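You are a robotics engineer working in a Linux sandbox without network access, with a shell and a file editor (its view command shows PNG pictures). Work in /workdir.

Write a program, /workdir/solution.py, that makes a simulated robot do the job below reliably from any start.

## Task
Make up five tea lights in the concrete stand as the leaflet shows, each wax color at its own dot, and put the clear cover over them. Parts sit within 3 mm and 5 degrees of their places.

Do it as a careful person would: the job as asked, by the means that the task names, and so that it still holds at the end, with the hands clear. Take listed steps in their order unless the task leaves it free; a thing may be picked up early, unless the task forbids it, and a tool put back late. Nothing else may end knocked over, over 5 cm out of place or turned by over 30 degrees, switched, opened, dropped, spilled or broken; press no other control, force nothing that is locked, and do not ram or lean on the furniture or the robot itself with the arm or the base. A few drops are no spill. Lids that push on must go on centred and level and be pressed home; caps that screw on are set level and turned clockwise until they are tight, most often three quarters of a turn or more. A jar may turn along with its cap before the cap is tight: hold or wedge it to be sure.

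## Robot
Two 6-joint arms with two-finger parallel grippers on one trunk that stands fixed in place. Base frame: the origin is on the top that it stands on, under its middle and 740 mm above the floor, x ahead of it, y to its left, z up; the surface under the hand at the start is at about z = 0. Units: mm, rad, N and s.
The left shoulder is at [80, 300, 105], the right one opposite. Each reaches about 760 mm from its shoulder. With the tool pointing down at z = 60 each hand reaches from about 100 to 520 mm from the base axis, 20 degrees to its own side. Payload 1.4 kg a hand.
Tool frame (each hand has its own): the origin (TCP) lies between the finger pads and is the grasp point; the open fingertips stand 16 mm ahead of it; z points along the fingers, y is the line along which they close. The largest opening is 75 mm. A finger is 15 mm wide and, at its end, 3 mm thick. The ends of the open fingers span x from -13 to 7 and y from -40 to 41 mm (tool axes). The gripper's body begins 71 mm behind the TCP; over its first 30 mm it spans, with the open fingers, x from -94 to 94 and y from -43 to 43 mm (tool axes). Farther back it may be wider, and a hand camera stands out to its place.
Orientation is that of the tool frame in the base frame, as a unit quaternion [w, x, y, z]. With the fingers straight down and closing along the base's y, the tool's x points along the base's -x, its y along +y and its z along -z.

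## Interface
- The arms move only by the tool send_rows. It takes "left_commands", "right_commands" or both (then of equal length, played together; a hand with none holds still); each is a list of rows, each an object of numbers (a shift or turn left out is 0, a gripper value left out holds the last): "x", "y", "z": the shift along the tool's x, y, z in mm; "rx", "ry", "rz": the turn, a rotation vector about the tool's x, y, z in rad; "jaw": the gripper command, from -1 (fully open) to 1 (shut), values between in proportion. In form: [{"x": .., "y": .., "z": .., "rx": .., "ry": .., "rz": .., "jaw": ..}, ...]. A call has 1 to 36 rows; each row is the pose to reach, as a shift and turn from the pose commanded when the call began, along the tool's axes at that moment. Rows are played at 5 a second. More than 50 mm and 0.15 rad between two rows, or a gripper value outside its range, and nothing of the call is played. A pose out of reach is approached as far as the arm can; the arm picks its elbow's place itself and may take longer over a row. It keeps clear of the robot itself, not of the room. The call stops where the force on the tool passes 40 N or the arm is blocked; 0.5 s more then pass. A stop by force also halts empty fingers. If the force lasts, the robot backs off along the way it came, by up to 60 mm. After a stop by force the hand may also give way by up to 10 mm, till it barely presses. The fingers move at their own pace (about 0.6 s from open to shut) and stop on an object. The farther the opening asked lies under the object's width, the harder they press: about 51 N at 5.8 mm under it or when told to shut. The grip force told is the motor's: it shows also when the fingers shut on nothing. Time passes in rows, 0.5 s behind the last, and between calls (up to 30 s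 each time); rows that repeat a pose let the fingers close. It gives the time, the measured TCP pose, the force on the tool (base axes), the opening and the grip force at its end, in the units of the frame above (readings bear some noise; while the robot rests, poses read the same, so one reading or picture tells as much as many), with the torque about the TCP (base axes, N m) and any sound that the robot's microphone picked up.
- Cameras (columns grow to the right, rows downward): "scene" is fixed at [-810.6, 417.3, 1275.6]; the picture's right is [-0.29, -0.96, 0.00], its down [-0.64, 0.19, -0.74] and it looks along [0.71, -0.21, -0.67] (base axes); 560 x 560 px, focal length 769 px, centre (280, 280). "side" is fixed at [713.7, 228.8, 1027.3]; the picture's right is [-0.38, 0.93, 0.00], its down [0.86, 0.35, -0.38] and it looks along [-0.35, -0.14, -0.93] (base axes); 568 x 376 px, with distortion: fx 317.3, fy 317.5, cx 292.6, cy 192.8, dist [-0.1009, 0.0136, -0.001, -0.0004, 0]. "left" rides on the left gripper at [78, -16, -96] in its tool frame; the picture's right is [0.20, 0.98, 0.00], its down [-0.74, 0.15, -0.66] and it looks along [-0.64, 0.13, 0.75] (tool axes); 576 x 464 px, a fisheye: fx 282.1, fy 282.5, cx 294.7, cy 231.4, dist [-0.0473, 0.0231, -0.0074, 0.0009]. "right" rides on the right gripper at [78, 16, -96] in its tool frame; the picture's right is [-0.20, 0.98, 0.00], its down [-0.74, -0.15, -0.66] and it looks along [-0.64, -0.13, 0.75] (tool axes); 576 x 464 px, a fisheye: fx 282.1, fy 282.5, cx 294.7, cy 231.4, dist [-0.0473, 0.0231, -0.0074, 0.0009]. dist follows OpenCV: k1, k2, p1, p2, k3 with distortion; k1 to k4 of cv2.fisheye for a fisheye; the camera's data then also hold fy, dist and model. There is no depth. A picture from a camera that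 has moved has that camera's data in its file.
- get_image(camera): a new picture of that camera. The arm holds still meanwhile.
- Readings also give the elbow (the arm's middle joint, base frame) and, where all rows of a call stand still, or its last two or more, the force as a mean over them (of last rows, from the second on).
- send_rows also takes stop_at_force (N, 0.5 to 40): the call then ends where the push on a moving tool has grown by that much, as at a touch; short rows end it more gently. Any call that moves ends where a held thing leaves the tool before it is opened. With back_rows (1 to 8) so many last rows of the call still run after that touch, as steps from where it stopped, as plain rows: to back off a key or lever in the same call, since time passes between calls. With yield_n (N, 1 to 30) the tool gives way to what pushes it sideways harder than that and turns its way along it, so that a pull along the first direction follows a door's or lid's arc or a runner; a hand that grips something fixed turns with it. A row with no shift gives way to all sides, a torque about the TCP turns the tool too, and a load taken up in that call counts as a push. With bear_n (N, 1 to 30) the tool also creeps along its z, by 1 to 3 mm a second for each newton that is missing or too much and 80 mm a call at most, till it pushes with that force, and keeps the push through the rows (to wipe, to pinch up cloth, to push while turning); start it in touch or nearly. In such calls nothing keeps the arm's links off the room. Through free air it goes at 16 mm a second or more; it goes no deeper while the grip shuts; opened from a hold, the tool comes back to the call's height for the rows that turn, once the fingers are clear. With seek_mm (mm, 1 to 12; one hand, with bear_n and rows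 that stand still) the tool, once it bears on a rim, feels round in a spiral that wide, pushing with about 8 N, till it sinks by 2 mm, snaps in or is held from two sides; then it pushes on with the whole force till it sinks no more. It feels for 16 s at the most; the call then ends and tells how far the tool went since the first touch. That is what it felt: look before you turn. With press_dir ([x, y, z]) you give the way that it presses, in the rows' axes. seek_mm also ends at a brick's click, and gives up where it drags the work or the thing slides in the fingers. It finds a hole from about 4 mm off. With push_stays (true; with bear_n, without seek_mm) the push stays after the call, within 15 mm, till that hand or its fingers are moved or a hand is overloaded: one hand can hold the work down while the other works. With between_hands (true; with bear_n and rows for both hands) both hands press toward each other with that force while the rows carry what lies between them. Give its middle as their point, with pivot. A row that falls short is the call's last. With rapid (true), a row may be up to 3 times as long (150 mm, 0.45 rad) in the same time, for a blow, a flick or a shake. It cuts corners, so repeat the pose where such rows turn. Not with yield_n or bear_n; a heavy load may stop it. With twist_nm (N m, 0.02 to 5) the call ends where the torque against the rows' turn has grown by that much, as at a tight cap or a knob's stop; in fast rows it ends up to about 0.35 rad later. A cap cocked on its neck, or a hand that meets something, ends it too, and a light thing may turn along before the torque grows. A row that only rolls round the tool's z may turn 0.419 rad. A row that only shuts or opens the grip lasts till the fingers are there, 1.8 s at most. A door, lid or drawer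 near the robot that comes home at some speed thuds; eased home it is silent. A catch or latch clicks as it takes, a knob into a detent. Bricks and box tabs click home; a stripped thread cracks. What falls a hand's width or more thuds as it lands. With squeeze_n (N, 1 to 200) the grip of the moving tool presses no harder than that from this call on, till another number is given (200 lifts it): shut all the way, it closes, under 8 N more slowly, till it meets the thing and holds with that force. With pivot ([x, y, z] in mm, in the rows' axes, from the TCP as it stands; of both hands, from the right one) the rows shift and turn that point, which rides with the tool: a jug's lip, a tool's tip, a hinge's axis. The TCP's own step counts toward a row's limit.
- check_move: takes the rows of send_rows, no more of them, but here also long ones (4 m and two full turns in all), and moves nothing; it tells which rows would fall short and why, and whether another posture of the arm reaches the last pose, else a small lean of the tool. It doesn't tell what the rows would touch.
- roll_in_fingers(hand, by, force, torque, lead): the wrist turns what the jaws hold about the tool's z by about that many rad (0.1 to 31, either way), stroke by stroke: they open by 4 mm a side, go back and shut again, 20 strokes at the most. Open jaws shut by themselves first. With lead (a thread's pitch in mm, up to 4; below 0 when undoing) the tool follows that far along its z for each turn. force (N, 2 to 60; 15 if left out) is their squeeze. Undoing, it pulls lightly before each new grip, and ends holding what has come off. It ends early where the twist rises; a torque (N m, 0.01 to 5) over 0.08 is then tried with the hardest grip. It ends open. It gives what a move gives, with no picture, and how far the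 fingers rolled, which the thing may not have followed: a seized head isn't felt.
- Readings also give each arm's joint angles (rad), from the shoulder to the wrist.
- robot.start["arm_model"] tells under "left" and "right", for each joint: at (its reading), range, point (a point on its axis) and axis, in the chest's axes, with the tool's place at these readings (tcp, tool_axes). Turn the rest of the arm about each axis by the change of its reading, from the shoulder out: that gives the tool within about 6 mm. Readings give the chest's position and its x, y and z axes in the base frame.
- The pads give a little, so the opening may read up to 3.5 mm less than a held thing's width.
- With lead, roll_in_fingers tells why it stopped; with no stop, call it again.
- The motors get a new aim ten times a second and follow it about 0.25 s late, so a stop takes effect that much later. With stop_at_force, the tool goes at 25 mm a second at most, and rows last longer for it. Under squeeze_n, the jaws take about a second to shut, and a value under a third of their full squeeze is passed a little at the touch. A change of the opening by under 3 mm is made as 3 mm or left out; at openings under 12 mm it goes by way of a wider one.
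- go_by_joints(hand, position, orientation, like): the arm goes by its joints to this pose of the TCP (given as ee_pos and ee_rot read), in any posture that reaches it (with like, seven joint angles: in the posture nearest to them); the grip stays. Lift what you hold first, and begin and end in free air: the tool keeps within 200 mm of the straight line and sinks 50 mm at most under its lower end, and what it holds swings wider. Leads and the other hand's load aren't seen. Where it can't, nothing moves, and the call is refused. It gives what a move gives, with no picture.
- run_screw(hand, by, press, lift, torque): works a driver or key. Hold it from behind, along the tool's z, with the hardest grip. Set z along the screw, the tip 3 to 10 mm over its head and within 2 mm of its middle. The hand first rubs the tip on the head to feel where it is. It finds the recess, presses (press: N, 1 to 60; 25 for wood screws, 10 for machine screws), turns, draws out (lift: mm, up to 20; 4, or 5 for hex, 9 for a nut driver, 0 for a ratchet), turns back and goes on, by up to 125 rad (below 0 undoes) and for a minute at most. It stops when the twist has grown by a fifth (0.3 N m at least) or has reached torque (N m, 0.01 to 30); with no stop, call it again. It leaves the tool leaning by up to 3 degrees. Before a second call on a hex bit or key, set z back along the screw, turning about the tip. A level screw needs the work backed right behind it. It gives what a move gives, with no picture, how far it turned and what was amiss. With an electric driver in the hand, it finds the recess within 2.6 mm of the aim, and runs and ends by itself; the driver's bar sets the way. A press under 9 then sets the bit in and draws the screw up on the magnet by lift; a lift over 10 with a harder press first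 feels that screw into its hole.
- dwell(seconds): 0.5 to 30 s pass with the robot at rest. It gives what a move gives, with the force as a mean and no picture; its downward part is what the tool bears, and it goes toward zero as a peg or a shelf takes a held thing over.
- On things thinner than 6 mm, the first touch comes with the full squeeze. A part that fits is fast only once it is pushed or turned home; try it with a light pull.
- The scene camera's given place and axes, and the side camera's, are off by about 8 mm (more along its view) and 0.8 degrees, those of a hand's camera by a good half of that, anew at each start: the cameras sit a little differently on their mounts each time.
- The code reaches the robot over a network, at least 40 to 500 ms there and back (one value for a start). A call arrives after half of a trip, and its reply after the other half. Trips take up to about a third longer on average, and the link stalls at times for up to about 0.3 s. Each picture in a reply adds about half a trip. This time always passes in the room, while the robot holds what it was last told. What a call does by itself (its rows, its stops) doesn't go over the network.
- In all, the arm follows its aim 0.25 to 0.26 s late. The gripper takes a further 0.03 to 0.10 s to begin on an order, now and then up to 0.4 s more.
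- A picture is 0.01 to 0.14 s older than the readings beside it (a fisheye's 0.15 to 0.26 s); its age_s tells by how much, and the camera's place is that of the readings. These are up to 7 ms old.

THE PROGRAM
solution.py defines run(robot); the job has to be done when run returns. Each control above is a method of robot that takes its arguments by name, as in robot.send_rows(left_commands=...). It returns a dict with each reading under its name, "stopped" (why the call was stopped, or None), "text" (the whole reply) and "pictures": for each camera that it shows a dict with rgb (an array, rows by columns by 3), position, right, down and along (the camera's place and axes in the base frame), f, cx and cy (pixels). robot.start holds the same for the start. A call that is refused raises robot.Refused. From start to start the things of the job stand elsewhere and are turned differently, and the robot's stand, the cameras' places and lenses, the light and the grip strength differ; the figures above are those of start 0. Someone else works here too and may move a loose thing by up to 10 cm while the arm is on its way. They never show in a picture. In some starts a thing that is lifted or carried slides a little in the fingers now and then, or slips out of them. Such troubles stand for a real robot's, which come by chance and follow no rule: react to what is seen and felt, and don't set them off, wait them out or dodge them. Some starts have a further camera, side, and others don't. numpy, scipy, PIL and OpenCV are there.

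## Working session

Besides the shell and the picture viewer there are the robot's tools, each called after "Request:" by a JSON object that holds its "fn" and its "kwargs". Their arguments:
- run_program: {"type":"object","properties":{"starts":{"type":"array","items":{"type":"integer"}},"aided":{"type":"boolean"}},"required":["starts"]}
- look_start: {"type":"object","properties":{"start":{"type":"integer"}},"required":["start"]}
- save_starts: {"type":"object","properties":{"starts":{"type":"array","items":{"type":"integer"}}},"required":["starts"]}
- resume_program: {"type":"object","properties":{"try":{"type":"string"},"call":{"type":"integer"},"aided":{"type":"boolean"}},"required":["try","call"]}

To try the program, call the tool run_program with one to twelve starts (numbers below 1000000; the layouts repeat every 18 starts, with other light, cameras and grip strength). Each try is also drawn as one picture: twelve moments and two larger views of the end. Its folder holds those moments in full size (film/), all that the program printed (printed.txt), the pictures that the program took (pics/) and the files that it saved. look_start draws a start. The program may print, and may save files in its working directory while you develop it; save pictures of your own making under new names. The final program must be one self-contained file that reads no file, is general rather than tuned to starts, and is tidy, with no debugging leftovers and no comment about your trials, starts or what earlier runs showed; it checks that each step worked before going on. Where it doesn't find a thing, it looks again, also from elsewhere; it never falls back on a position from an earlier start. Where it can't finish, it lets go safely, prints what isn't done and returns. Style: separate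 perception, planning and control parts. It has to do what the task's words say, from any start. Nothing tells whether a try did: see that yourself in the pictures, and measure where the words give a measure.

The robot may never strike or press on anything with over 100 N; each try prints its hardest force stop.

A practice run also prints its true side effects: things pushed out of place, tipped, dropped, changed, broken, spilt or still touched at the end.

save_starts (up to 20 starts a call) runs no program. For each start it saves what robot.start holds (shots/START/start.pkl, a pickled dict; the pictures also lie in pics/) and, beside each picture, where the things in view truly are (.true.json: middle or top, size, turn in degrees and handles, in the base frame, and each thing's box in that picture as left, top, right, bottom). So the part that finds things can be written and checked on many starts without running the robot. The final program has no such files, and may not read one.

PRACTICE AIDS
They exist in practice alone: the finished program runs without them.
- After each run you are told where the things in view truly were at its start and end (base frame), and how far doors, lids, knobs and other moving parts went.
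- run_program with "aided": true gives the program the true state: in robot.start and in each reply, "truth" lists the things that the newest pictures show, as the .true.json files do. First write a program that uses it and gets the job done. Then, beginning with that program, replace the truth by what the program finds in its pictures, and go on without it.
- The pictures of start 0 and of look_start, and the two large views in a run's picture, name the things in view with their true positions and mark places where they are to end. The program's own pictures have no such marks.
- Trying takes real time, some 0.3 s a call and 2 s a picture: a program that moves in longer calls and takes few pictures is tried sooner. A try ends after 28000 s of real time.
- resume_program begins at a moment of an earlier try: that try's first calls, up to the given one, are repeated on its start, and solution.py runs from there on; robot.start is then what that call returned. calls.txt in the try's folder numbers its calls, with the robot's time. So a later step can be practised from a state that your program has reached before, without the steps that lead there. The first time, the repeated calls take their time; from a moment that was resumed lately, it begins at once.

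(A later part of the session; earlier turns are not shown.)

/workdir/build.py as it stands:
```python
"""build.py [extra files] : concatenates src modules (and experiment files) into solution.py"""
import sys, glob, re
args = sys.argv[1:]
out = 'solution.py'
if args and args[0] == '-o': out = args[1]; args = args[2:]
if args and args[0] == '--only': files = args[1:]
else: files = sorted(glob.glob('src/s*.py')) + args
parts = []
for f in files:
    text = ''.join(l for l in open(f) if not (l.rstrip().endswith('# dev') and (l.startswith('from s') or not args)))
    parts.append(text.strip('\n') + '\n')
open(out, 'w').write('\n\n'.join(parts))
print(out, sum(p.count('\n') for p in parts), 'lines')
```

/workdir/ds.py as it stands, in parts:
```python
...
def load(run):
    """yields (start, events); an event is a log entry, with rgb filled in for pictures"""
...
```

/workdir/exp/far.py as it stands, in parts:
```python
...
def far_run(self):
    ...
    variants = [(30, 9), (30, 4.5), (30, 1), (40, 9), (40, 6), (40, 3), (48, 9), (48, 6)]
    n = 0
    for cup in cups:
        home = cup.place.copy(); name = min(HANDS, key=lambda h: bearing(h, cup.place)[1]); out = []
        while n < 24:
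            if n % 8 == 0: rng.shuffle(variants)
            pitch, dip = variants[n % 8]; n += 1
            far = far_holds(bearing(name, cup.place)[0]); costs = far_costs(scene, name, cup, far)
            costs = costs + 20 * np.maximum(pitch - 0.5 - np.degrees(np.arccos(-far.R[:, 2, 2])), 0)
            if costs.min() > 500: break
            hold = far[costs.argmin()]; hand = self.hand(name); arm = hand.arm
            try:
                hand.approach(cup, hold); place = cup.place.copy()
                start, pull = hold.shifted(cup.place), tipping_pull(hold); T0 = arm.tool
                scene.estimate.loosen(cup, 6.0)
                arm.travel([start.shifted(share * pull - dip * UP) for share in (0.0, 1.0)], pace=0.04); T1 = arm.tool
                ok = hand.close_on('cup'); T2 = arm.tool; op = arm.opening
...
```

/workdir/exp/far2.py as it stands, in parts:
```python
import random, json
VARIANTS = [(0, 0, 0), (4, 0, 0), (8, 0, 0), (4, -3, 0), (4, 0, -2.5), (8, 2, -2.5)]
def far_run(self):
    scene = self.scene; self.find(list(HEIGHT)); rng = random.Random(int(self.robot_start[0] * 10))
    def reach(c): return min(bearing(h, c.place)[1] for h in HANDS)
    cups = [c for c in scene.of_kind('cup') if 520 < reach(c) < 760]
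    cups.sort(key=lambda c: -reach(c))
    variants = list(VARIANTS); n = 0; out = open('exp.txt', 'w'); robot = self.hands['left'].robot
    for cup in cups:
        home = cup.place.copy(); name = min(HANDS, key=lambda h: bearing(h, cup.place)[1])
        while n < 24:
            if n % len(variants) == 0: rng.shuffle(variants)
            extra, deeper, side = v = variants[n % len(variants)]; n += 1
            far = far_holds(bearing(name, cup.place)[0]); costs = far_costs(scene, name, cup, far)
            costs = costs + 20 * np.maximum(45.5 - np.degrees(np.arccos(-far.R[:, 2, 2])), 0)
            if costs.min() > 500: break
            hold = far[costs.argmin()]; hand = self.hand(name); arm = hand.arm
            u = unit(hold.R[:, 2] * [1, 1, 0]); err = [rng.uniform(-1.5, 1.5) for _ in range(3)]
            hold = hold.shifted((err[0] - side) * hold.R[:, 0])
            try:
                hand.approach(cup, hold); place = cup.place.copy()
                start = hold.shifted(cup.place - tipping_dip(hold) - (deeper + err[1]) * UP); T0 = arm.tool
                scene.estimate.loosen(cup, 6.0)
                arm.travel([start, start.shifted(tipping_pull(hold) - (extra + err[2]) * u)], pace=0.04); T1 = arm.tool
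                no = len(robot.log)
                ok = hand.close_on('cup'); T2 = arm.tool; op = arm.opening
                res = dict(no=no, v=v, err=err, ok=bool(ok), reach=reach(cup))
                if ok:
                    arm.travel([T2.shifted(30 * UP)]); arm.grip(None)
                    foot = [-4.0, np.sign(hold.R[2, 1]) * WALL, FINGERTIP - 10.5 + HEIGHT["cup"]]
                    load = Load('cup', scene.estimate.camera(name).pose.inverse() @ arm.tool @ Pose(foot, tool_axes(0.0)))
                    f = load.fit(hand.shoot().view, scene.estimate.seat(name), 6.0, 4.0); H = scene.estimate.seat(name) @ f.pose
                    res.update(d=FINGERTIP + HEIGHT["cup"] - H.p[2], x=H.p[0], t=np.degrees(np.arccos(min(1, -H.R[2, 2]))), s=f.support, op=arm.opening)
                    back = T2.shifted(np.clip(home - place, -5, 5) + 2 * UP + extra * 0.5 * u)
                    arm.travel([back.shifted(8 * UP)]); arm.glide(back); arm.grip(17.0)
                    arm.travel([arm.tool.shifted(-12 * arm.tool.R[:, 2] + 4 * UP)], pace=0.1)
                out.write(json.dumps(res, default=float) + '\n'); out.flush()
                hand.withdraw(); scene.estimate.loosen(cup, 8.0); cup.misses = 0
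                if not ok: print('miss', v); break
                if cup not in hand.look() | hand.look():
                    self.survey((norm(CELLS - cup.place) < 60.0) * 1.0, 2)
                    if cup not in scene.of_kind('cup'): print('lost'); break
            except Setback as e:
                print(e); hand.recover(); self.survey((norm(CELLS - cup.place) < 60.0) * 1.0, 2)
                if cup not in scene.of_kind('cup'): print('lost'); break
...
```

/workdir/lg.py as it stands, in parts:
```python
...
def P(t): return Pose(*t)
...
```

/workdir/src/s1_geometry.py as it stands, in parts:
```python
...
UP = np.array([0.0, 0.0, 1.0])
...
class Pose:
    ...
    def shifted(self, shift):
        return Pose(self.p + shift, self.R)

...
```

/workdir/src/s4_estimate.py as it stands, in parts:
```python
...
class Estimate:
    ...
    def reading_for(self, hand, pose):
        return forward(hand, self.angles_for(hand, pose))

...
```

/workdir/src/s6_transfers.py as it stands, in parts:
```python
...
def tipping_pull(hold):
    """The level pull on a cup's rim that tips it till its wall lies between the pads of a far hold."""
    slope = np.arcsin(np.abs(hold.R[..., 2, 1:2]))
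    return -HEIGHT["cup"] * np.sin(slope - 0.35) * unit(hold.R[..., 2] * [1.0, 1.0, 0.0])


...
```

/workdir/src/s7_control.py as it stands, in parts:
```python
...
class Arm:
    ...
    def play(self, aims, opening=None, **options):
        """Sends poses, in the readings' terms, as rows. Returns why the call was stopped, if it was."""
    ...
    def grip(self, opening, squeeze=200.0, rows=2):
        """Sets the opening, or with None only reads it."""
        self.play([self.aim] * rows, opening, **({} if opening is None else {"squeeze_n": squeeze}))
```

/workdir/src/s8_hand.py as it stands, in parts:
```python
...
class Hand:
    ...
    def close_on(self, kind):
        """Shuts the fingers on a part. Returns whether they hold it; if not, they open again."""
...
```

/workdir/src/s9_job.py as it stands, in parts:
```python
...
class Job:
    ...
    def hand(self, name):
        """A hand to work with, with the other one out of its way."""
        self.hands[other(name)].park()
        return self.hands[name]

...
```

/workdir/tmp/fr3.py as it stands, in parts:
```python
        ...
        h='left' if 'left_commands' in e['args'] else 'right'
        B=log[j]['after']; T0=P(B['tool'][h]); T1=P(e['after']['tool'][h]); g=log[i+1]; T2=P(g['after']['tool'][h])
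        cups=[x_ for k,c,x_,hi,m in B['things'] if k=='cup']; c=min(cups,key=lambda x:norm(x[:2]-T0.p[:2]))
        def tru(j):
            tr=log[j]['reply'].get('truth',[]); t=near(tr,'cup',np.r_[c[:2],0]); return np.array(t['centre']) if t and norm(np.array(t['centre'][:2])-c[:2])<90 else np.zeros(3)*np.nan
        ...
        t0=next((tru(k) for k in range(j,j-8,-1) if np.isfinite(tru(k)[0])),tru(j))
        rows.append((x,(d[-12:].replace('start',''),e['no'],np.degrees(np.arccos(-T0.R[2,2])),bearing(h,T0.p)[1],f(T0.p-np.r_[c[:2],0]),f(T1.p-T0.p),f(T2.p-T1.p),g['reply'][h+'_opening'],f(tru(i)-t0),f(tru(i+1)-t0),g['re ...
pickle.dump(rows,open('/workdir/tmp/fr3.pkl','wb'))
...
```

View /workdir/tmp/m.png

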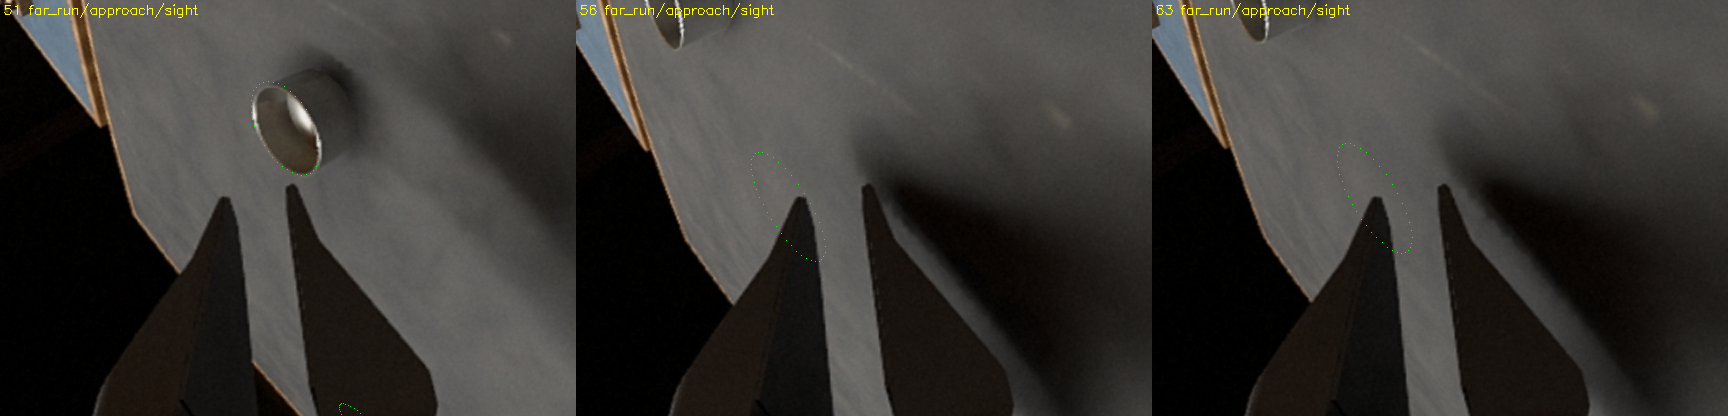

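```bash
cd /workdir && python3 tmp/fr2.py 21 0 1 >/dev/null; python3 - <<'E'
import pickle,collections,numpy as np
R=[r for r in pickle.load(open('/workdir/tmp/fr2.pkl','rb')) if r[0][:3] not in('036','038') and not (r[0]=='037_191' and r[1]>200)]
d=collections.defaultdict(list)
for r in R: d[round(r[2]/2)*2].append((round(r[3]),r[7]))
for p in sorted(d): print(p,len(d[p]),sorted({x//10*10 for x,_ in d[p]}),[o for _,o in d[p]])
E
python3 - <<'E'
import re
t=open('/workdir/exp/far2.py').read()
t=t.replace("VARIANTS = [(0, 0, 0), (4, 0, 0), (8, 0, 0), (4, -3, 0), (4, 0, -2.5), (8, 2, -2.5)]","NEAR = [(30, 9.0), (30, 12.0), (38, 10.0), (38, 12.0)]\nFAR = [(46, 12.0), (46, 13.5), (56, 12.0), (60, 11.0)]")
t=t.replace("""    cups.sort(key=lambda c: -reach(c))
    variants = list(VARIANTS);""","""    is_far = max(reach(c) for c in cups) > 700
    cups.sort(key=lambda c: abs(reach(c) - (725 if is_far else 620)))
    variants = list(FAR if is_far else NEAR);""")
t=t.replace("extra, deeper, side = v =","side, deeper = -1.0, 0.0; pitch, pull = v =")
t=t.replace("np.maximum(45.5 - np","np.maximum(pitch - 0.5 - np")
t=t.replace("start.shifted(tipping_pull(hold) - (extra + err[2]) * u)","start.shifted(-(pull + err[2]) * u)")
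t=t.replace("np.clip(home - place, -5, 5) + 2 * UP + extra * 0.5 * u","np.clip(home - place, -8, 8) + 2 * UP + 2.0 * u")
t=t.replace("if not ok: print('miss', v); break","if not ok: print('miss', v); misses = locals().get('misses', 0) + 1\n                if not ok and misses % 2 == 0: break")
open('/workdir/exp/far3.py','w').write(t)
E
python3 build.py exp/far3.py exp/dev.py
```

```text
30 13 [590, 610, 620] [5.3, 4.3, 4.8, 4.0, 3.4, 1.6, 4.1, 4.2, 4.0, 0.0, 4.2, 3.9, 3.4]
32 4 [620] [4.3, 3.6, 3.5, 3.5]
36 1 [650] [3.0]
40 5 [660, 670] [2.4, 2.9, 3.6, 4.2, 4.1]
42 9 [670] [3.4, 3.1, 2.7, 3.5, 3.6, 4.0, 4.3, 4.2, 4.0]
44 1 [700] [3.7]
46 12 [690, 700] [3.9, 3.3, 3.1, 2.9, 4.4, 4.1, 3.1, 1.6, 3.8, 2.6, 0.0, 3.6]
48 1 [690] [4.4]
50 6 [690] [4.0, 4.0, 4.4, 4.1, 4.4, 4.4]
52 1 [710] [4.3]
66 1 [720] [2.5]
solution.py 2659 lines
```

Request:
{"fn": "run_program", "kwargs": {"starts": [195,177,159,197,179,191,155,199,145,150], "aided": true}}

```text
start 195: the program ran to its end; ended at 1113 s after 526 calls; force stops 0; side effects: none; picture: runs/039_start195/film.png
truly, at the start (base frame, mm): concrete tea light stand middle [388.0, 209.0, 9.0], turned -137.0 degrees; tea light cup middle [658.0, 351.0, 11.0], turned -97.0 degrees; tea light cup middle [333.0, 389.0, 11.0], turned -151.0 degrees; tea light cup middle [421.0, 363.0, 11.0], turned -97.0 degrees; tea light cup middle [664.0, 530.0, 11.0], turned 65.0 degrees; tea light cup middle [567.0, 324.0, 11.0], turned -7.0 degrees; tea light wick middle [316.0, 500.0, 16.0], turned 80.0 degrees; tea light wick middle [220.0, 136.0, 16.0], turned 160.0 degrees; tea light wick middle [503.0, 338.0, 16.0], turned -52.0 degrees; tea light wick middle [176.0, -56.0, 16.0], turned -42.0 degrees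; tea light wick middle [336.0, -12.0, 16.0], turned 56.0 degrees; pink wax blank middle [240.0, -26.0, 10.0], turned 9.0 degrees; yellow wax blank middle [241.0, 239.0, 10.0], turned 114.0 degrees; green wax blank middle [290.0, 53.0, 10.0], turned -110.0 degrees; blue wax blank middle [294.0, 324.0, 10.0], turned -96.0 degrees; purple wax blank middle [136.0, 156.0, 10.0], turned -10.0 degrees
truly, at the end (base frame, mm): concrete tea light stand middle [388.0, 209.0, 9.0], turned -137.0 degrees; tea light cup middle [658.0, 351.0, 11.0], turned -97.0 degrees; tea light cup middle [333.0, 389.0, 11.0], turned -151.0 degrees; tea light cup middle [421.0, 363.0, 11.0], turned -97.0 degrees; tea light cup middle [659.0, 531.0, 11.0], turned -135.0 degrees; tea light cup middle [567.0, 324.0, 11.0], turned -7.0 degrees; tea light wick middle [316.0, 500.0, 16.0], turned 80.0 degrees; tea light wick middle [220.0, 136.0, 16.0], turned 160.0 degrees; tea light wick middle [176.0, -56.0, 16.0], turned -42.0 degrees; tea light wick middle [336.0, -12.0, 16.0], turned 56.0 degrees; pink wax blank middle [240.0, -26.0, 10.0], turned 9.0 degrees; yellow wax blank middle [241.0, 239.0, 10.0], turned 114.0 degrees; green wax blank middle [290.0, 53.0, 10.0], turned -110.0 degrees; blue wax blank middle [294.0, 324.0, 10.0], turned -96.0 degrees; purple wax blank middle [136.0, 156.0, 10.0], turned -10.0 degrees; clear dust cover middle [508.0, 124.0, 21.0], turned -136.0 degrees
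#526 [526 calls 1129s cpu 38s 600MB vm]

start 177: the program ran to its end; ended at 1000 s after 532 calls; force stops 0; side effects: none; picture: runs/039_start177/film.png
truly, at the start (base frame, mm): concrete tea light stand middle [388.0, 209.0, 9.0], turned -137.0 degrees; tea light cup middle [658.0, 351.0, 11.0], turned -97.0 degrees; tea light cup middle [333.0, 389.0, 11.0], turned -151.0 degrees; tea light cup middle [421.0, 363.0, 11.0], turned -97.0 degrees; tea light cup middle [664.0, 530.0, 11.0], turned 65.0 degrees; tea light cup middle [567.0, 324.0, 11.0], turned -7.0 degrees; tea light wick middle [316.0, 500.0, 16.0], turned 80.0 degrees; tea light wick middle [220.0, 136.0, 16.0], turned 160.0 degrees; tea light wick middle [503.0, 338.0, 16.0], turned -52.0 degrees; tea light wick middle [176.0, -56.0, 16.0], turned -42.0 degrees; tea light wick middle [336.0, -12.0, 16.0], turned 56.0 degrees; pink wax blank middle [240.0, -26.0, 10.0], turned 9.0 degrees; yellow wax blank middle [241.0, 239.0, 10.0], turned 114.0 degrees; green wax blank middle [290.0, 53.0, 10.0], turned -110.0 degrees; blue wax blank middle [294.0, 324.0, 10.0], turned -96.0 degrees; purple wax blank middle [136.0, 156.0, 10.0], turned -10.0 degrees
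truly, at the end (base frame, mm): concrete tea light stand middle [388.0, 209.0, 9.0], turned -137.0 degrees; tea light cup middle [654.0, 346.0, 11.0], turned -166.0 degrees; tea light cup middle [333.0, 389.0, 11.0], turned -151.0 degrees; tea light cup middle [421.0, 363.0, 11.0], turned -97.0 degrees; tea light cup middle [659.0, 508.0, 20.0], turned 107.0 degrees; tea light cup middle [567.0, 324.0, 11.0], turned -7.0 degrees; tea light wick middle [316.0, 500.0, 16.0], turned 80.0 degrees; tea light wick middle [220.0, 136.0, 16.0], turned 160.0 degrees; tea light wick middle [503.0, 338.0, 16.0], turned -52.0 degrees; tea light wick middle [176.0, -56.0, 16.0], turned -42.0 degrees; tea light wick middle [336.0, -12.0, 16.0], turned 56.0 degrees; pink wax blank middle [240.0, -26.0, 10.0], turned 9.0 degrees; yellow wax blank middle [241.0, 239.0, 10.0], turned 114.0 degrees; green wax blank middle [290.0, 53.0, 10.0], turned -110.0 degrees; blue wax blank middle [294.0, 324.0, 10.0], turned -96.0 degrees; purple wax blank middle [136.0, 156.0, 10.0], turned -10.0 degrees
#287 miss (38, 12.0)
#294 lost
#532 [532 calls 1037s cpu 43s 525MB vm]

start 159: the program ran to its end; ended at 1315 s after 562 calls; force stops 0; side effects: none; picture: runs/039_start159/film.png
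truly, at the start (base frame, mm): concrete tea light stand middle [388.0, 209.0, 9.0], turned -137.0 degrees; tea light cup middle [658.0, 351.0, 11.0], turned -97.0 degrees; tea light cup middle [333.0, 389.0, 11.0], turned -151.0 degrees; tea light cup middle [421.0, 363.0, 11.0], turned -97.0 degrees; tea light cup middle [664.0, 530.0, 11.0], turned 65.0 degrees; tea light cup middle [567.0, 324.0, 11.0], turned -7.0 degrees; tea light wick middle [316.0, 500.0, 16.0], turned 80.0 degrees; tea light wick middle [220.0, 136.0, 16.0], turned 160.0 degrees; tea light wick middle [503.0, 338.0, 16.0], turned -52.0 degrees; tea light wick middle [176.0, -56.0, 16.0], turned -42.0 degrees; tea light wick middle [336.0, -12.0, 16.0], turned 56.0 degrees; pink wax blank middle [240.0, -26.0, 10.0], turned 9.0 degrees; yellow wax blank middle [241.0, 239.0, 10.0], turned 114.0 degrees; green wax blank middle [290.0, 53.0, 10.0], turned -110.0 degrees; blue wax blank middle [294.0, 324.0, 10.0], turned -96.0 degrees; purple wax blank middle [136.0, 156.0, 10.0], turned -10.0 degrees
truly, at the end (base frame, mm): concrete tea light stand middle [388.0, 209.0, 9.0], turned -137.0 degrees; tea light cup middle [658.0, 351.0, 11.0], turned -97.0 degrees; tea light cup middle [333.0, 389.0, 11.0], turned -151.0 degrees; tea light cup middle [421.0, 363.0, 11.0], turned -97.0 degrees; tea light cup middle [662.0, 532.0, 11.0], turned -73.0 degrees; tea light cup middle [567.0, 324.0, 11.0], turned -7.0 degrees; tea light wick middle [316.0, 500.0, 16.0], turned 80.0 degrees; tea light wick middle [220.0, 136.0, 16.0], turned 160.0 degrees; tea light wick middle [176.0, -56.0, 16.0], turned -42.0 degrees; tea light wick middle [336.0, -12.0, 16.0], turned 56.0 degrees; pink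 wax blank middle [240.0, -26.0, 10.0], turned 9.0 degrees; yellow wax blank middle [241.0, 239.0, 10.0], turned 114.0 degrees; green wax blank middle [290.0, 53.0, 10.0], turned -110.0 degrees; blue wax blank middle [294.0, 324.0, 10.0], turned -96.0 degrees; purple wax blank middle [136.0, 156.0, 10.0], turned -10.0 degrees; clear dust cover middle [508.0, 124.0, 21.0], turned -136.0 degrees
#562 [562 calls 1317s cpu 39s 362MB vm]

start 197: the program ran to its end; ended at 1126 s after 555 calls; force stops 0; side effects: none; picture: runs/039_start197/film.png
truly, at the start (base frame, mm): concrete tea light stand middle [367.0, 229.0, 9.0], turned -143.0 degrees; tea light cup middle [351.0, 375.0, 11.0], turned -55.0 degrees; tea light cup middle [507.0, 495.0, 11.0], turned -55.0 degrees; tea light cup middle [678.0, 225.0, 11.0], turned 153.0 degrees; tea light cup middle [665.0, 517.0, 11.0], turned -26.0 degrees; tea light cup middle [652.0, 422.0, 11.0], turned 5.0 degrees; tea light wick middle [545.0, 358.0, 16.0], turned -28.0 degrees; tea light wick middle [215.0, 220.0, 16.0], turned 167.0 degrees; tea light wick middle [13.0, 153.0, 16.0], turned -139.0 degrees; tea light wick middle [44.0, -62.0, 16.0], turned 168.0 degrees; pink wax blank middle [159.0, 14.0, 10.0], turned 87.0 degrees; yellow wax blank middle [336.0, 58.0, 10.0], turned 120.0 degrees; green wax blank middle [174.0, 149.0, 10.0], turned -177.0 degrees; blue wax blank middle [204.0, 286.0, 10.0], turned -31.0 degrees; purple wax blank middle [220.0, -41.0, 10.0], turned 26.0 degrees; clear dust cover middle [484.0, 179.0, 21.0], turned -135.0 degrees
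truly, at the end (base frame, mm): concrete tea light stand middle [367.0, 229.0, 9.0], turned -143.0 degrees; tea light cup middle [351.0, 375.0, 11.0], turned -55.0 degrees; tea light cup middle [507.0, 495.0, 11.0], turned -55.0 degrees; tea light cup middle [678.0, 226.0, 11.0], turned -87.0 degrees; tea light cup middle [665.0, 517.0, 11.0], turned -26.0 degrees; tea light cup middle [652.0, 422.0, 11.0], turned 5.0 degrees; tea light wick middle [170.0, 78.0, 16.0], turned -146.0 degrees; tea light wick middle [215.0, 220.0, 16.0], turned 167.0 degrees; tea light wick middle [13.0, 153.0, 16.0], turned -139.0 degrees; tea light wick middle [44.0, -62.0, 16.0], turned 168.0 degrees; pink wax blank middle [159.0, 14.0, 10.0], turned 87.0 degrees; yellow wax blank middle [336.0, 58.0, 10.0], turned 120.0 degrees; green wax blank middle [174.0, 149.0, 10.0], turned -177.0 degrees; blue wax blank middle [204.0, 286.0, 10.0], turned -31.0 degrees; purple wax blank middle [220.0, -41.0, 10.0], turned 26.0 degrees; clear dust cover middle [484.0, 179.0, 21.0], turned -135.0 degrees
#555 [555 calls 1155s cpu 43s 253MB vm]

start 179: the program ran to its end; ended at 1024 s after 559 calls; force stops 0; side effects: none; picture: runs/039_start179/film.png
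truly, at the start (base frame, mm): concrete tea light stand middle [367.0, 229.0, 9.0], turned -143.0 degrees; tea light cup middle [351.0, 375.0, 11.0], turned -55.0 degrees; tea light cup middle [507.0, 495.0, 11.0], turned -55.0 degrees; tea light cup middle [678.0, 225.0, 11.0], turned 153.0 degrees; tea light cup middle [665.0, 517.0, 11.0], turned -26.0 degrees; tea light cup middle [652.0, 422.0, 11.0], turned 5.0 degrees; tea light wick middle [545.0, 358.0, 16.0], turned -28.0 degrees; tea light wick middle [13.0, 153.0, 16.0], turned -139.0 degrees; pink wax blank middle [159.0, 14.0, 10.0], turned 87.0 degrees; yellow wax blank middle [336.0, 58.0, 10.0], turned 120.0 degrees; green wax blank middle [174.0, 149.0, 10.0], turned -177.0 degrees; blue wax blank middle [204.0, 286.0, 10.0], turned -31.0 degrees; purple wax blank middle [220.0, -41.0, 10.0], turned 26.0 degrees; clear dust cover middle [484.0, 179.0, 21.0], turned -135.0 degrees; leaflet middle [470.0, -82.0, 133.0], turned -142.0 degrees
truly, at the end (base frame, mm): concrete tea light stand middle [367.0, 229.0, 9.0], turned -143.0 degrees; tea light cup middle [351.0, 375.0, 11.0], turned -55.0 degrees; tea light cup middle [507.0, 495.0, 11.0], turned -55.0 degrees; tea light cup middle [679.0, 224.0, 11.0], turned -63.0 degrees; tea light cup middle [665.0, 517.0, 11.0], turned -26.0 degrees; tea light cup middle [652.0, 422.0, 11.0], turned 5.0 degrees; tea light wick middle [170.0, 78.0, 16.0], turned -146.0 degrees; tea light wick middle [215.0, 220.0, 16.0], turned 167.0 degrees; tea light wick middle [13.0, 153.0, 16.0], turned -139.0 degrees; tea light wick middle [44.0, -62.0, 16.0], turned 168.0 degrees; pink wax blank middle [159.0, 14.0, 10.0], turned 87.0 degrees; yellow wax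 blank middle [336.0, 58.0, 10.0], turned 120.0 degrees; green wax blank middle [174.0, 149.0, 10.0], turned -177.0 degrees; blue wax blank middle [204.0, 286.0, 10.0], turned -31.0 degrees; purple wax blank middle [220.0, -41.0, 10.0], turned 26.0 degrees; clear dust cover middle [484.0, 179.0, 21.0], turned -135.0 degrees
#559 [559 calls 1083s cpu 46s 254MB vm]

start 191: the program ran to its end; ended at 1396 s after 605 calls; force stops 0; side effects: none; picture: runs/039_start191/film.png
truly, at the start (base frame, mm): concrete tea light stand middle [397.0, -58.0, 9.0], turned -179.0 degrees; tea light cup middle [338.0, 21.0, 11.0], turned 87.0 degrees; tea light cup middle [447.0, 76.0, 11.0], turned -70.0 degrees; tea light cup middle [759.0, 96.0, 11.0], turned -120.0 degrees; tea light cup middle [766.0, -20.0, 11.0], turned -137.0 degrees; tea light cup middle [613.0, -63.0, 11.0], turned 24.0 degrees; tea light wick middle [693.0, -103.0, 16.0], turned 142.0 degrees; tea light wick middle [271.0, 57.0, 16.0], turned -169.0 degrees; tea light wick middle [675.0, 51.0, 16.0], turned 22.0 degrees; pink wax blank middle [182.0, -7.0, 10.0], turned 27.0 degrees; yellow wax blank middle [265.0, 188.0, 10.0], turned -31.0 degrees; green wax blank middle [158.0, -72.0, 10.0], turned -18.0 degrees; blue wax blank middle [594.0, 56.0, 10.0], turned 98.0 degrees; purple wax blank middle [76.0, -70.0, 10.0], turned 62.0 degrees; clear dust cover middle [400.0, -145.0, 21.0], turned 178.0 degrees; leaflet middle [427.0, -352.0, 133.0], turned 178.0 degrees
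truly, at the end (base frame, mm): concrete tea light stand middle [397.0, -58.0, 9.0], turned -179.0 degrees; tea light cup middle [338.0, 21.0, 11.0], turned 87.0 degrees; tea light cup middle [447.0, 76.0, 11.0], turned -70.0 degrees; tea light cup middle [755.0, 96.0, 11.0], turned -146.0 degrees; tea light cup middle [766.0, -20.0, 11.0], turned -137.0 degrees; tea light cup middle [613.0, -63.0, 11.0], turned 24.0 degrees; tea light wick middle [693.0, -103.0, 16.0], turned 142.0 degrees; tea light wick middle [271.0, 57.0, 16.0], turned -169.0 degrees; tea light wick middle [675.0, 51.0, 16.0], turned 22.0 degrees; tea light wick middle [217.0, -163.0, 16.0], turned 51.0 degrees; tea light wick middle [209.0, -89.0, 16.0], turned 7.0 degrees; pink wax blank middle [182.0, -7.0, 10.0], turned 27.0 degrees; yellow wax blank middle [265.0, 188.0, 10.0], turned -31.0 degrees; green wax blank middle [158.0, -72.0, 10.0], turned -18.0 degrees; blue wax blank middle [594.0, 56.0, 10.0], turned 98.0 degrees; purple wax blank middle [76.0, -70.0, 10.0], turned 62.0 degrees
#120 swinging
#476 swinging
#548 swinging
#564 swinging
#605 [605 calls 1358s cpu 41s 316MB vm]

start 155: the program ran to its end; ended at 1139 s after 549 calls; force stops 0; side effects: none; picture: runs/039_start155/film.png
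truly, at the start (base frame, mm): concrete tea light stand middle [397.0, -58.0, 9.0], turned -179.0 degrees; tea light cup middle [338.0, 21.0, 11.0], turned 87.0 degrees; tea light cup middle [447.0, 76.0, 11.0], turned -70.0 degrees; tea light cup middle [759.0, 96.0, 11.0], turned -120.0 degrees; tea light cup middle [766.0, -20.0, 11.0], turned -137.0 degrees; tea light cup middle [613.0, -63.0, 11.0], turned 24.0 degrees; tea light wick middle [693.0, -103.0, 16.0], turned 142.0 degrees; tea light wick middle [271.0, 57.0, 16.0], turned -169.0 degrees; tea light wick middle [675.0, 51.0, 16.0], turned 22.0 degrees; pink wax blank middle [182.0, -7.0, 10.0], turned 27.0 degrees; yellow wax blank middle [265.0, 188.0, 10.0], turned -31.0 degrees; green wax blank middle [158.0, -72.0, 10.0], turned -18.0 degrees; blue wax blank middle [594.0, 56.0, 10.0], turned 98.0 degrees; purple wax blank middle [76.0, -70.0, 10.0], turned 62.0 degrees; clear dust cover middle [400.0, -145.0, 21.0], turned 178.0 degrees; leaflet middle [427.0, -352.0, 133.0], turned 178.0 degrees
truly, at the end (base frame, mm): concrete tea light stand middle [397.0, -58.0, 9.0], turned -179.0 degrees; tea light cup middle [338.0, 21.0, 11.0], turned 87.0 degrees; tea light cup middle [447.0, 76.0, 11.0], turned -70.0 degrees; tea light cup middle [753.0, 56.0, 11.0], turned 132.0 degrees; tea light cup middle [766.0, -20.0, 11.0], turned -137.0 degrees; tea light cup middle [613.0, -63.0, 11.0], turned 24.0 degrees; tea light wick middle [693.0, -103.0, 16.0], turned 142.0 degrees; tea light wick middle [271.0, 57.0, 16.0], turned -169.0 degrees; tea light wick middle [675.0, 51.0, 16.0], turned 22.0 degrees; tea light wick middle [217.0, -163.0, 16.0], turned 51.0 degrees; tea light wick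 middle [209.0, -89.0, 16.0], turned 7.0 degrees; pink wax blank middle [182.0, -7.0, 10.0], turned 27.0 degrees; yellow wax blank middle [265.0, 188.0, 10.0], turned -31.0 degrees; green wax blank middle [158.0, -72.0, 10.0], turned -18.0 degrees; blue wax blank middle [594.0, 56.0, 10.0], turned 98.0 degrees; purple wax blank middle [76.0, -70.0, 10.0], turned 62.0 degrees
#484 miss (60, 11.0)
#549 [549 calls 1174s cpu 43s 563MB vm]

start 199: the program ran to its end; ended at 1260 s after 583 calls; force stops 0; side effects: none; picture: runs/039_start199/film.png
truly, at the start (base frame, mm): concrete tea light stand middle [311.0, -53.0, 9.0], turned 180.0 degrees; tea light cup middle [647.0, -128.0, 11.0], turned 113.0 degrees; tea light cup middle [639.0, 158.0, 11.0], turned 10.0 degrees; tea light cup middle [752.0, -117.0, 11.0], turned 171.0 degrees; tea light cup middle [513.0, -6.0, 11.0], turned 101.0 degrees; tea light cup middle [417.0, 51.0, 11.0], turned -103.0 degrees; tea light wick middle [565.0, 48.0, 16.0], turned 77.0 degrees; tea light wick middle [325.0, 225.0, 16.0], turned 53.0 degrees; tea light wick middle [616.0, 34.0, 16.0], turned -117.0 degrees; tea light wick middle [222.0, 107.0, 16.0], turned -125.0 degrees; tea light wick middle [268.0, -216.0, 16.0], turned 169.0 degrees; pink wax blank middle [232.0, 194.0, 10.0], turned -55.0 degrees; yellow wax blank middle [230.0, 55.0, 10.0], turned -147.0 degrees; green wax blank middle [135.0, -105.0, 10.0], turned -70.0 degrees; blue wax blank middle [329.0, 127.0, 10.0], turned 133.0 degrees; purple wax blank middle [105.0, 61.0, 10.0], turned -63.0 degrees
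truly, at the end (base frame, mm): concrete tea light stand middle [311.0, -53.0, 9.0], turned 180.0 degrees; tea light cup middle [647.0, -128.0, 11.0], turned 113.0 degrees; tea light cup middle [639.0, 158.0, 11.0], turned 10.0 degrees; tea light cup middle [750.0, -118.0, 11.0], turned -46.0 degrees; tea light cup middle [513.0, -6.0, 11.0], turned 101.0 degrees; tea light cup middle [417.0, 51.0, 11.0], turned -103.0 degrees; tea light wick middle [565.0, 48.0, 16.0], turned 77.0 degrees; tea light wick middle [325.0, 225.0, 16.0], turned 53.0 degrees; tea light wick middle [616.0, 34.0, 16.0], turned -117.0 degrees; tea light wick middle [222.0, 107.0, 16.0], turned -125.0 degrees; tea light wick middle [268.0, -216.0, 16.0], turned 169.0 degrees; pink wax blank middle [232.0, 194.0, 10.0], turned -55.0 degrees; yellow wax blank middle [230.0, 55.0, 10.0], turned -147.0 degrees; green wax blank middle [135.0, -105.0, 10.0], turned -70.0 degrees; blue wax blank middle [329.0, 127.0, 10.0], turned 133.0 degrees; purple wax blank middle [105.0, 61.0, 10.0], turned -63.0 degrees
#234 swinging
#481 swinging
#583 [583 calls 1291s cpu 47s 360MB vm]

start 145: the program ran to its end; ended at 1070 s after 535 calls; force stops 0; side effects: none; picture: runs/039_start145/film.png
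truly, at the start (base frame, mm): concrete tea light stand middle [311.0, -53.0, 9.0], turned 180.0 degrees; tea light cup middle [647.0, -128.0, 11.0], turned 113.0 degrees; tea light cup middle [639.0, 158.0, 11.0], turned 10.0 degrees; tea light cup middle [752.0, -117.0, 11.0], turned 171.0 degrees; tea light cup middle [513.0, -6.0, 11.0], turned 101.0 degrees; tea light cup middle [417.0, 51.0, 11.0], turned -103.0 degrees; tea light wick middle [565.0, 48.0, 16.0], turned 77.0 degrees; tea light wick middle [325.0, 225.0, 16.0], turned 53.0 degrees; tea light wick middle [616.0, 34.0, 16.0], turned -117.0 degrees; tea light wick middle [222.0, 107.0, 16.0], turned -125.0 degrees; tea light wick middle [268.0, -216.0, 16.0], turned 169.0 degrees; pink wax blank middle [232.0, 194.0, 10.0], turned -55.0 degrees; yellow wax blank middle [230.0, 55.0, 10.0], turned -147.0 degrees; green wax blank middle [135.0, -105.0, 10.0], turned -70.0 degrees; blue wax blank middle [329.0, 127.0, 10.0], turned 133.0 degrees; purple wax blank middle [105.0, 61.0, 10.0], turned -63.0 degrees
truly, at the end (base frame, mm): concrete tea light stand middle [311.0, -53.0, 9.0], turned 180.0 degrees; tea light cup middle [647.0, -128.0, 11.0], turned 113.0 degrees; tea light cup middle [639.0, 158.0, 11.0], turned 10.0 degrees; tea light cup middle [747.0, -120.0, 11.0], turned -114.0 degrees; tea light cup middle [513.0, -6.0, 11.0], turned 101.0 degrees; tea light cup middle [417.0, 51.0, 11.0], turned -103.0 degrees; tea light wick middle [565.0, 48.0, 16.0], turned 77.0 degrees; tea light wick middle [325.0, 225.0, 16.0], turned 53.0 degrees; tea light wick middle [616.0, 34.0, 16.0], turned -117.0 degrees; tea light wick middle [222.0, 107.0, 16.0], turned -125.0 degrees; tea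 light wick middle [268.0, -216.0, 16.0], turned 169.0 degrees; pink wax blank middle [232.0, 194.0, 10.0], turned -55.0 degrees; yellow wax blank middle [230.0, 55.0, 10.0], turned -147.0 degrees; green wax blank middle [135.0, -105.0, 10.0], turned -70.0 degrees; blue wax blank middle [329.0, 127.0, 10.0], turned 133.0 degrees; purple wax blank middle [105.0, 61.0, 10.0], turned -63.0 degrees
#243 the cup isn't seen where it was
#535 [535 calls 1087s cpu 42s 267MB vm]

start 150: the program ran to its end; ended at 1329 s after 564 calls; force stops 0; side effects: none; picture: runs/039_start150/film.png
truly, at the start (base frame, mm): concrete tea light stand middle [410.0, -30.0, 9.0], turned 173.0 degrees; tea light cup middle [741.0, -58.0, 11.0], turned -179.0 degrees; tea light cup middle [633.0, 130.0, 11.0], turned 65.0 degrees; tea light cup middle [690.0, -187.0, 11.0], turned -142.0 degrees; tea light cup middle [476.0, 129.0, 11.0], turned -100.0 degrees; tea light cup middle [554.0, 120.0, 11.0], turned 160.0 degrees; tea light wick middle [380.0, 154.0, 16.0], turned -35.0 degrees; tea light wick middle [524.0, -113.0, 16.0], turned -154.0 degrees; tea light wick middle [261.0, -177.0, 16.0], turned -126.0 degrees; tea light wick middle [167.0, -46.0, 16.0], turned 47.0 degrees; tea light wick middle [271.0, -132.0, 16.0], turned 95.0 degrees; pink wax blank middle [239.0, -7.0, 10.0], turned -64.0 degrees; yellow wax blank middle [200.0, -147.0, 10.0], turned 173.0 degrees; green wax blank middle [112.0, -68.0, 10.0], turned -132.0 degrees; blue wax blank middle [299.0, 111.0, 10.0], turned -158.0 degrees; purple wax blank middle [372.0, 75.0, 10.0], turned -33.0 degrees
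truly, at the end (base frame, mm): concrete tea light stand middle [410.0, -30.0, 9.0], turned 173.0 degrees; tea light cup middle [739.0, -70.0, 11.0], turned 82.0 degrees; tea light cup middle [633.0, 130.0, 11.0], turned 65.0 degrees; tea light cup middle [690.0, -187.0, 11.0], turned -142.0 degrees; tea light cup middle [476.0, 129.0, 11.0], turned -100.0 degrees; tea light cup middle [554.0, 120.0, 11.0], turned 160.0 degrees; tea light wick middle [380.0, 154.0, 16.0], turned -35.0 degrees; tea light wick middle [261.0, -177.0, 16.0], turned -126.0 degrees; tea light wick middle [167.0, -46.0, 16.0], turned 47.0 degrees; tea light wick middle [271.0, -132.0, 16.0], turned 95.0 degrees; pink wax blank middle [239.0, -7.0, 10.0], turned -64.0 degrees; yellow wax blank middle [200.0, -147.0, 10.0], turned 173.0 degrees; green wax blank middle [112.0, -68.0, 10.0], turned -132.0 degrees; blue wax blank middle [299.0, 111.0, 10.0], turned -158.0 degrees; purple wax blank middle [372.0, 75.0, 10.0], turned -33.0 degrees; clear dust cover middle [475.0, -196.0, 21.0], turned -178.0 degrees
#564 [564 calls 1310s cpu 38s 346MB vm]
```

```bash
cd /workdir && python3 tmp/fr3.py 039 2.25 999
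```

```text
[30, 12.0] 30 miss 0 op 2.2/2.6/3.7/4.4 pre 0.0/0.0/0.0/0.0 d 7.8/8.9/11.2/12.3 t 1.1/1.8/5.4/10.1 dz -1.0/0.3/1.8/5.5
[30, 9.0] 30 miss 0 op 1.8/2.7/3.5/4.2 pre 0.0/0.0/0.0/0.0 d 6.3/8.8/11.7/13.8 t 2.0/3.8/7.5/11.7 dz -0.5/-0.0/1.8/6.2
[38, 10.0] 30 miss 0 op 1.9/2.4/3.3/4.1 pre 0.0/0.0/0.0/3.1 d 3.0/6.4/11.1/12.5 t 0.6/3.9/7.7/12.8 dz -1.9/-1.1/0.1/2.5
[38, 12.0] 30 miss 1 op 2.9/3.0/3.5/4.4 pre 0.0/0.0/0.0/3.0 d 5.7/8.2/10.6/14.1 t 1.2/2.8/6.6/12.4 dz -2.3/-1.4/-0.2/1.0
[46, 12.0] 30 miss 0 op 1.6/3.0/3.9/4.4 pre 1.0/4.0/5.0/6.1 d 4.0/9.0/10.6/12.0 t 1.0/2.0/4.7/11.2 dz -4.6/-3.8/-3.3/-1.9
[46, 13.5] 30 miss 0 op 2.4/3.3/4.0/4.4 pre 3.0/4.9/6.0/7.0 d 6.6/8.8/10.7/12.8 t 0.2/1.5/4.5/11.6 dz -4.5/-3.8/-2.6/-1.5
[56, 12.0] 29 miss 0 op 3.1/3.3/3.6/4.2 pre 5.0/6.0/6.0/7.0 d 6.8/8.3/9.6/11.5 t 0.1/0.9/3.1/6.6 dz -4.5/-4.3/-3.6/-3.0
[60, 11.0] 30 miss 1 op 1.6/2.5/3.3/4.2 pre 5.0/6.0/6.0/6.0 d 4.6/6.3/9.9/12.2 t 0.3/1.3/4.7/12.2 dz -5.0/-4.8/-4.3/-3.2
039_150 298 [60, 11.0] [-1.1 -1.3  0.2] p60 r682| -31   1  24 |  -7   0  -5 |  -2   0  -2 | 1.8 g27|  -5  -1   6 | -11   2  11 d5 t5
039_155 76 [60, 11.0] [-1.3  0.9 -1.2] p60 r692| -31   2  24 |  -4   1  -6 |  -3   1  -2 | 2.2 g9|  -4   1   6 | -12   4  11 d5 t9
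039_155 97 [46, 12.0] [ 1.2  0.5 -0.2] p46 r703| -28   5  24 |  -7  -1  -4 |  -1  -0   3 | 1.6 g28|  -6   0   5 |  -6   2  10 d4 t7
039_155 379 [60, 11.0] [ 1.1 -0.6 -1.5] p60 r691| -31   4  23 |  -6   1  -5 |  -2   1  -2 | 1.6 g24|  -4   1   5 | -10   7  11 d5 t12
039_155 481 [60, 11.0] [ 0.3  1.4 -0.2] p60 r695| -31   3  24 |  -7   2  -6 |  -3   1  -6 | 0.0 g0|  -4   1   6 |  36  44   0 d0 t0
039_159 79 [30, 9.0] [ 0.5 -1.4 -1.4] p30 r616| -23   3  24 |  -6   1  -3 |   2   0   7 | 1.8 g19|  -4  -1   0 |  -0   6   9 d6 t18
039_159 259 [38, 10.0] [0.7 0.3 0.7] p38 r609| -25   3  24 |  -7   2  -4 |  -1   0   4 | 2.2 g8|  -7   0   0 |  -5   8  10 d8 t17
039_159 279 [30, 9.0] [ 0.4 -0.2  1.3] p30 r620| -22   4  26 |  -9   1  -5 |   3  -1   7 | 2.2 g25|  -6  -1   0 |  -3   1  12 d9 t7
039_177 284 [38, 12.0] [ 0.1 -1.4 -1.2] p38 r611| -26   3  23 |  -8   2  -3 |  -1   0  -1 | 0.0 g18|  -9   0   0 | -13 -17   9 d0 t0
039_195 57 [38, 10.0] [ 1.4 -0.8 -0.5] p38 r615| -25   4  26 |  -7   1  -7 |   1  -0   7 | 1.9 g9|  -6   1   0 |  -2   4   9 d3 t2
039_197 126 [30, 12.0] [-1.2 -0.3 -0.4] p30 r589| -22   2  23 | -10   2  -3 |   1  -3   7 | 2.2 g23|  -7  -1   0 |  -6  -2  11 d9 t10
```

```bash
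cd /workdir && python3 - <<'E'
t=open('/workdir/exp/far3.py').read()
t=t.replace("NEAR = [(30, 9.0), (30, 12.0), (38, 10.0), (38, 12.0)]\nFAR = [(46, 12.0), (46, 13.5), (56, 12.0), (60, 11.0)]","NEAR = [(p, s) for p in (30, 38) for s in range(4)]\nFAR = [(p, s) for p in (46, 56) for s in range(4)]")
t=t.replace("pitch, pull = v =","pull = 12.5; pitch, style = v =")
t=t.replace("""                ok = hand.close_on('cup');""","""                aim = start.shifted(-(pull + err[2]) * u)
                if style == 1:
                    for o in (13.8, 10.6, 7.4, 4.2): arm.grip(o, 200.0, rows=1)
                if style == 2: arm.grip(0.0, 2.0, rows=10)
                if style == 3:
                    for k, o in enumerate((13.8, 10.6, 7.4, 4.2)):
                        arm.play([scene.estimate.reading_for(name, aim.shifted((1.5 * k + 2.0) * UP))] * 2); arm.grip(o, 200.0, rows=1)
                last = len(robot.log)
                ok = hand.close_on('cup');""")
t=t.replace("res = dict(no=no,","res = dict(no=no, last=last,")
open('/workdir/exp/far4.py','w').write(t)
t=open('/workdir/tmp/fr3.py').read()
t=t.replace("g=log[i+1];","g=log[x.get('last',i+1)];").replace("f(tru(i+1)-t0),g['reply'][h+'_gripper_force'])","f(tru(g['no']-1)-t0),g['reply'][h+'_gripper_force'],[(l['reply'][h+'_opening'],l['reply'][h+'_gripper_force'],f(P(l['after']['tool'][h]).p-T1.p),f(tru(l['no']-1)-t0)) for l in log[i+1:g['no']]])")
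open('/workdir/tmp/fr3.py','w').write(t)
E
python3 build.py exp/far4.py exp/dev.py
```

```text
solution.py 2667 lines
```

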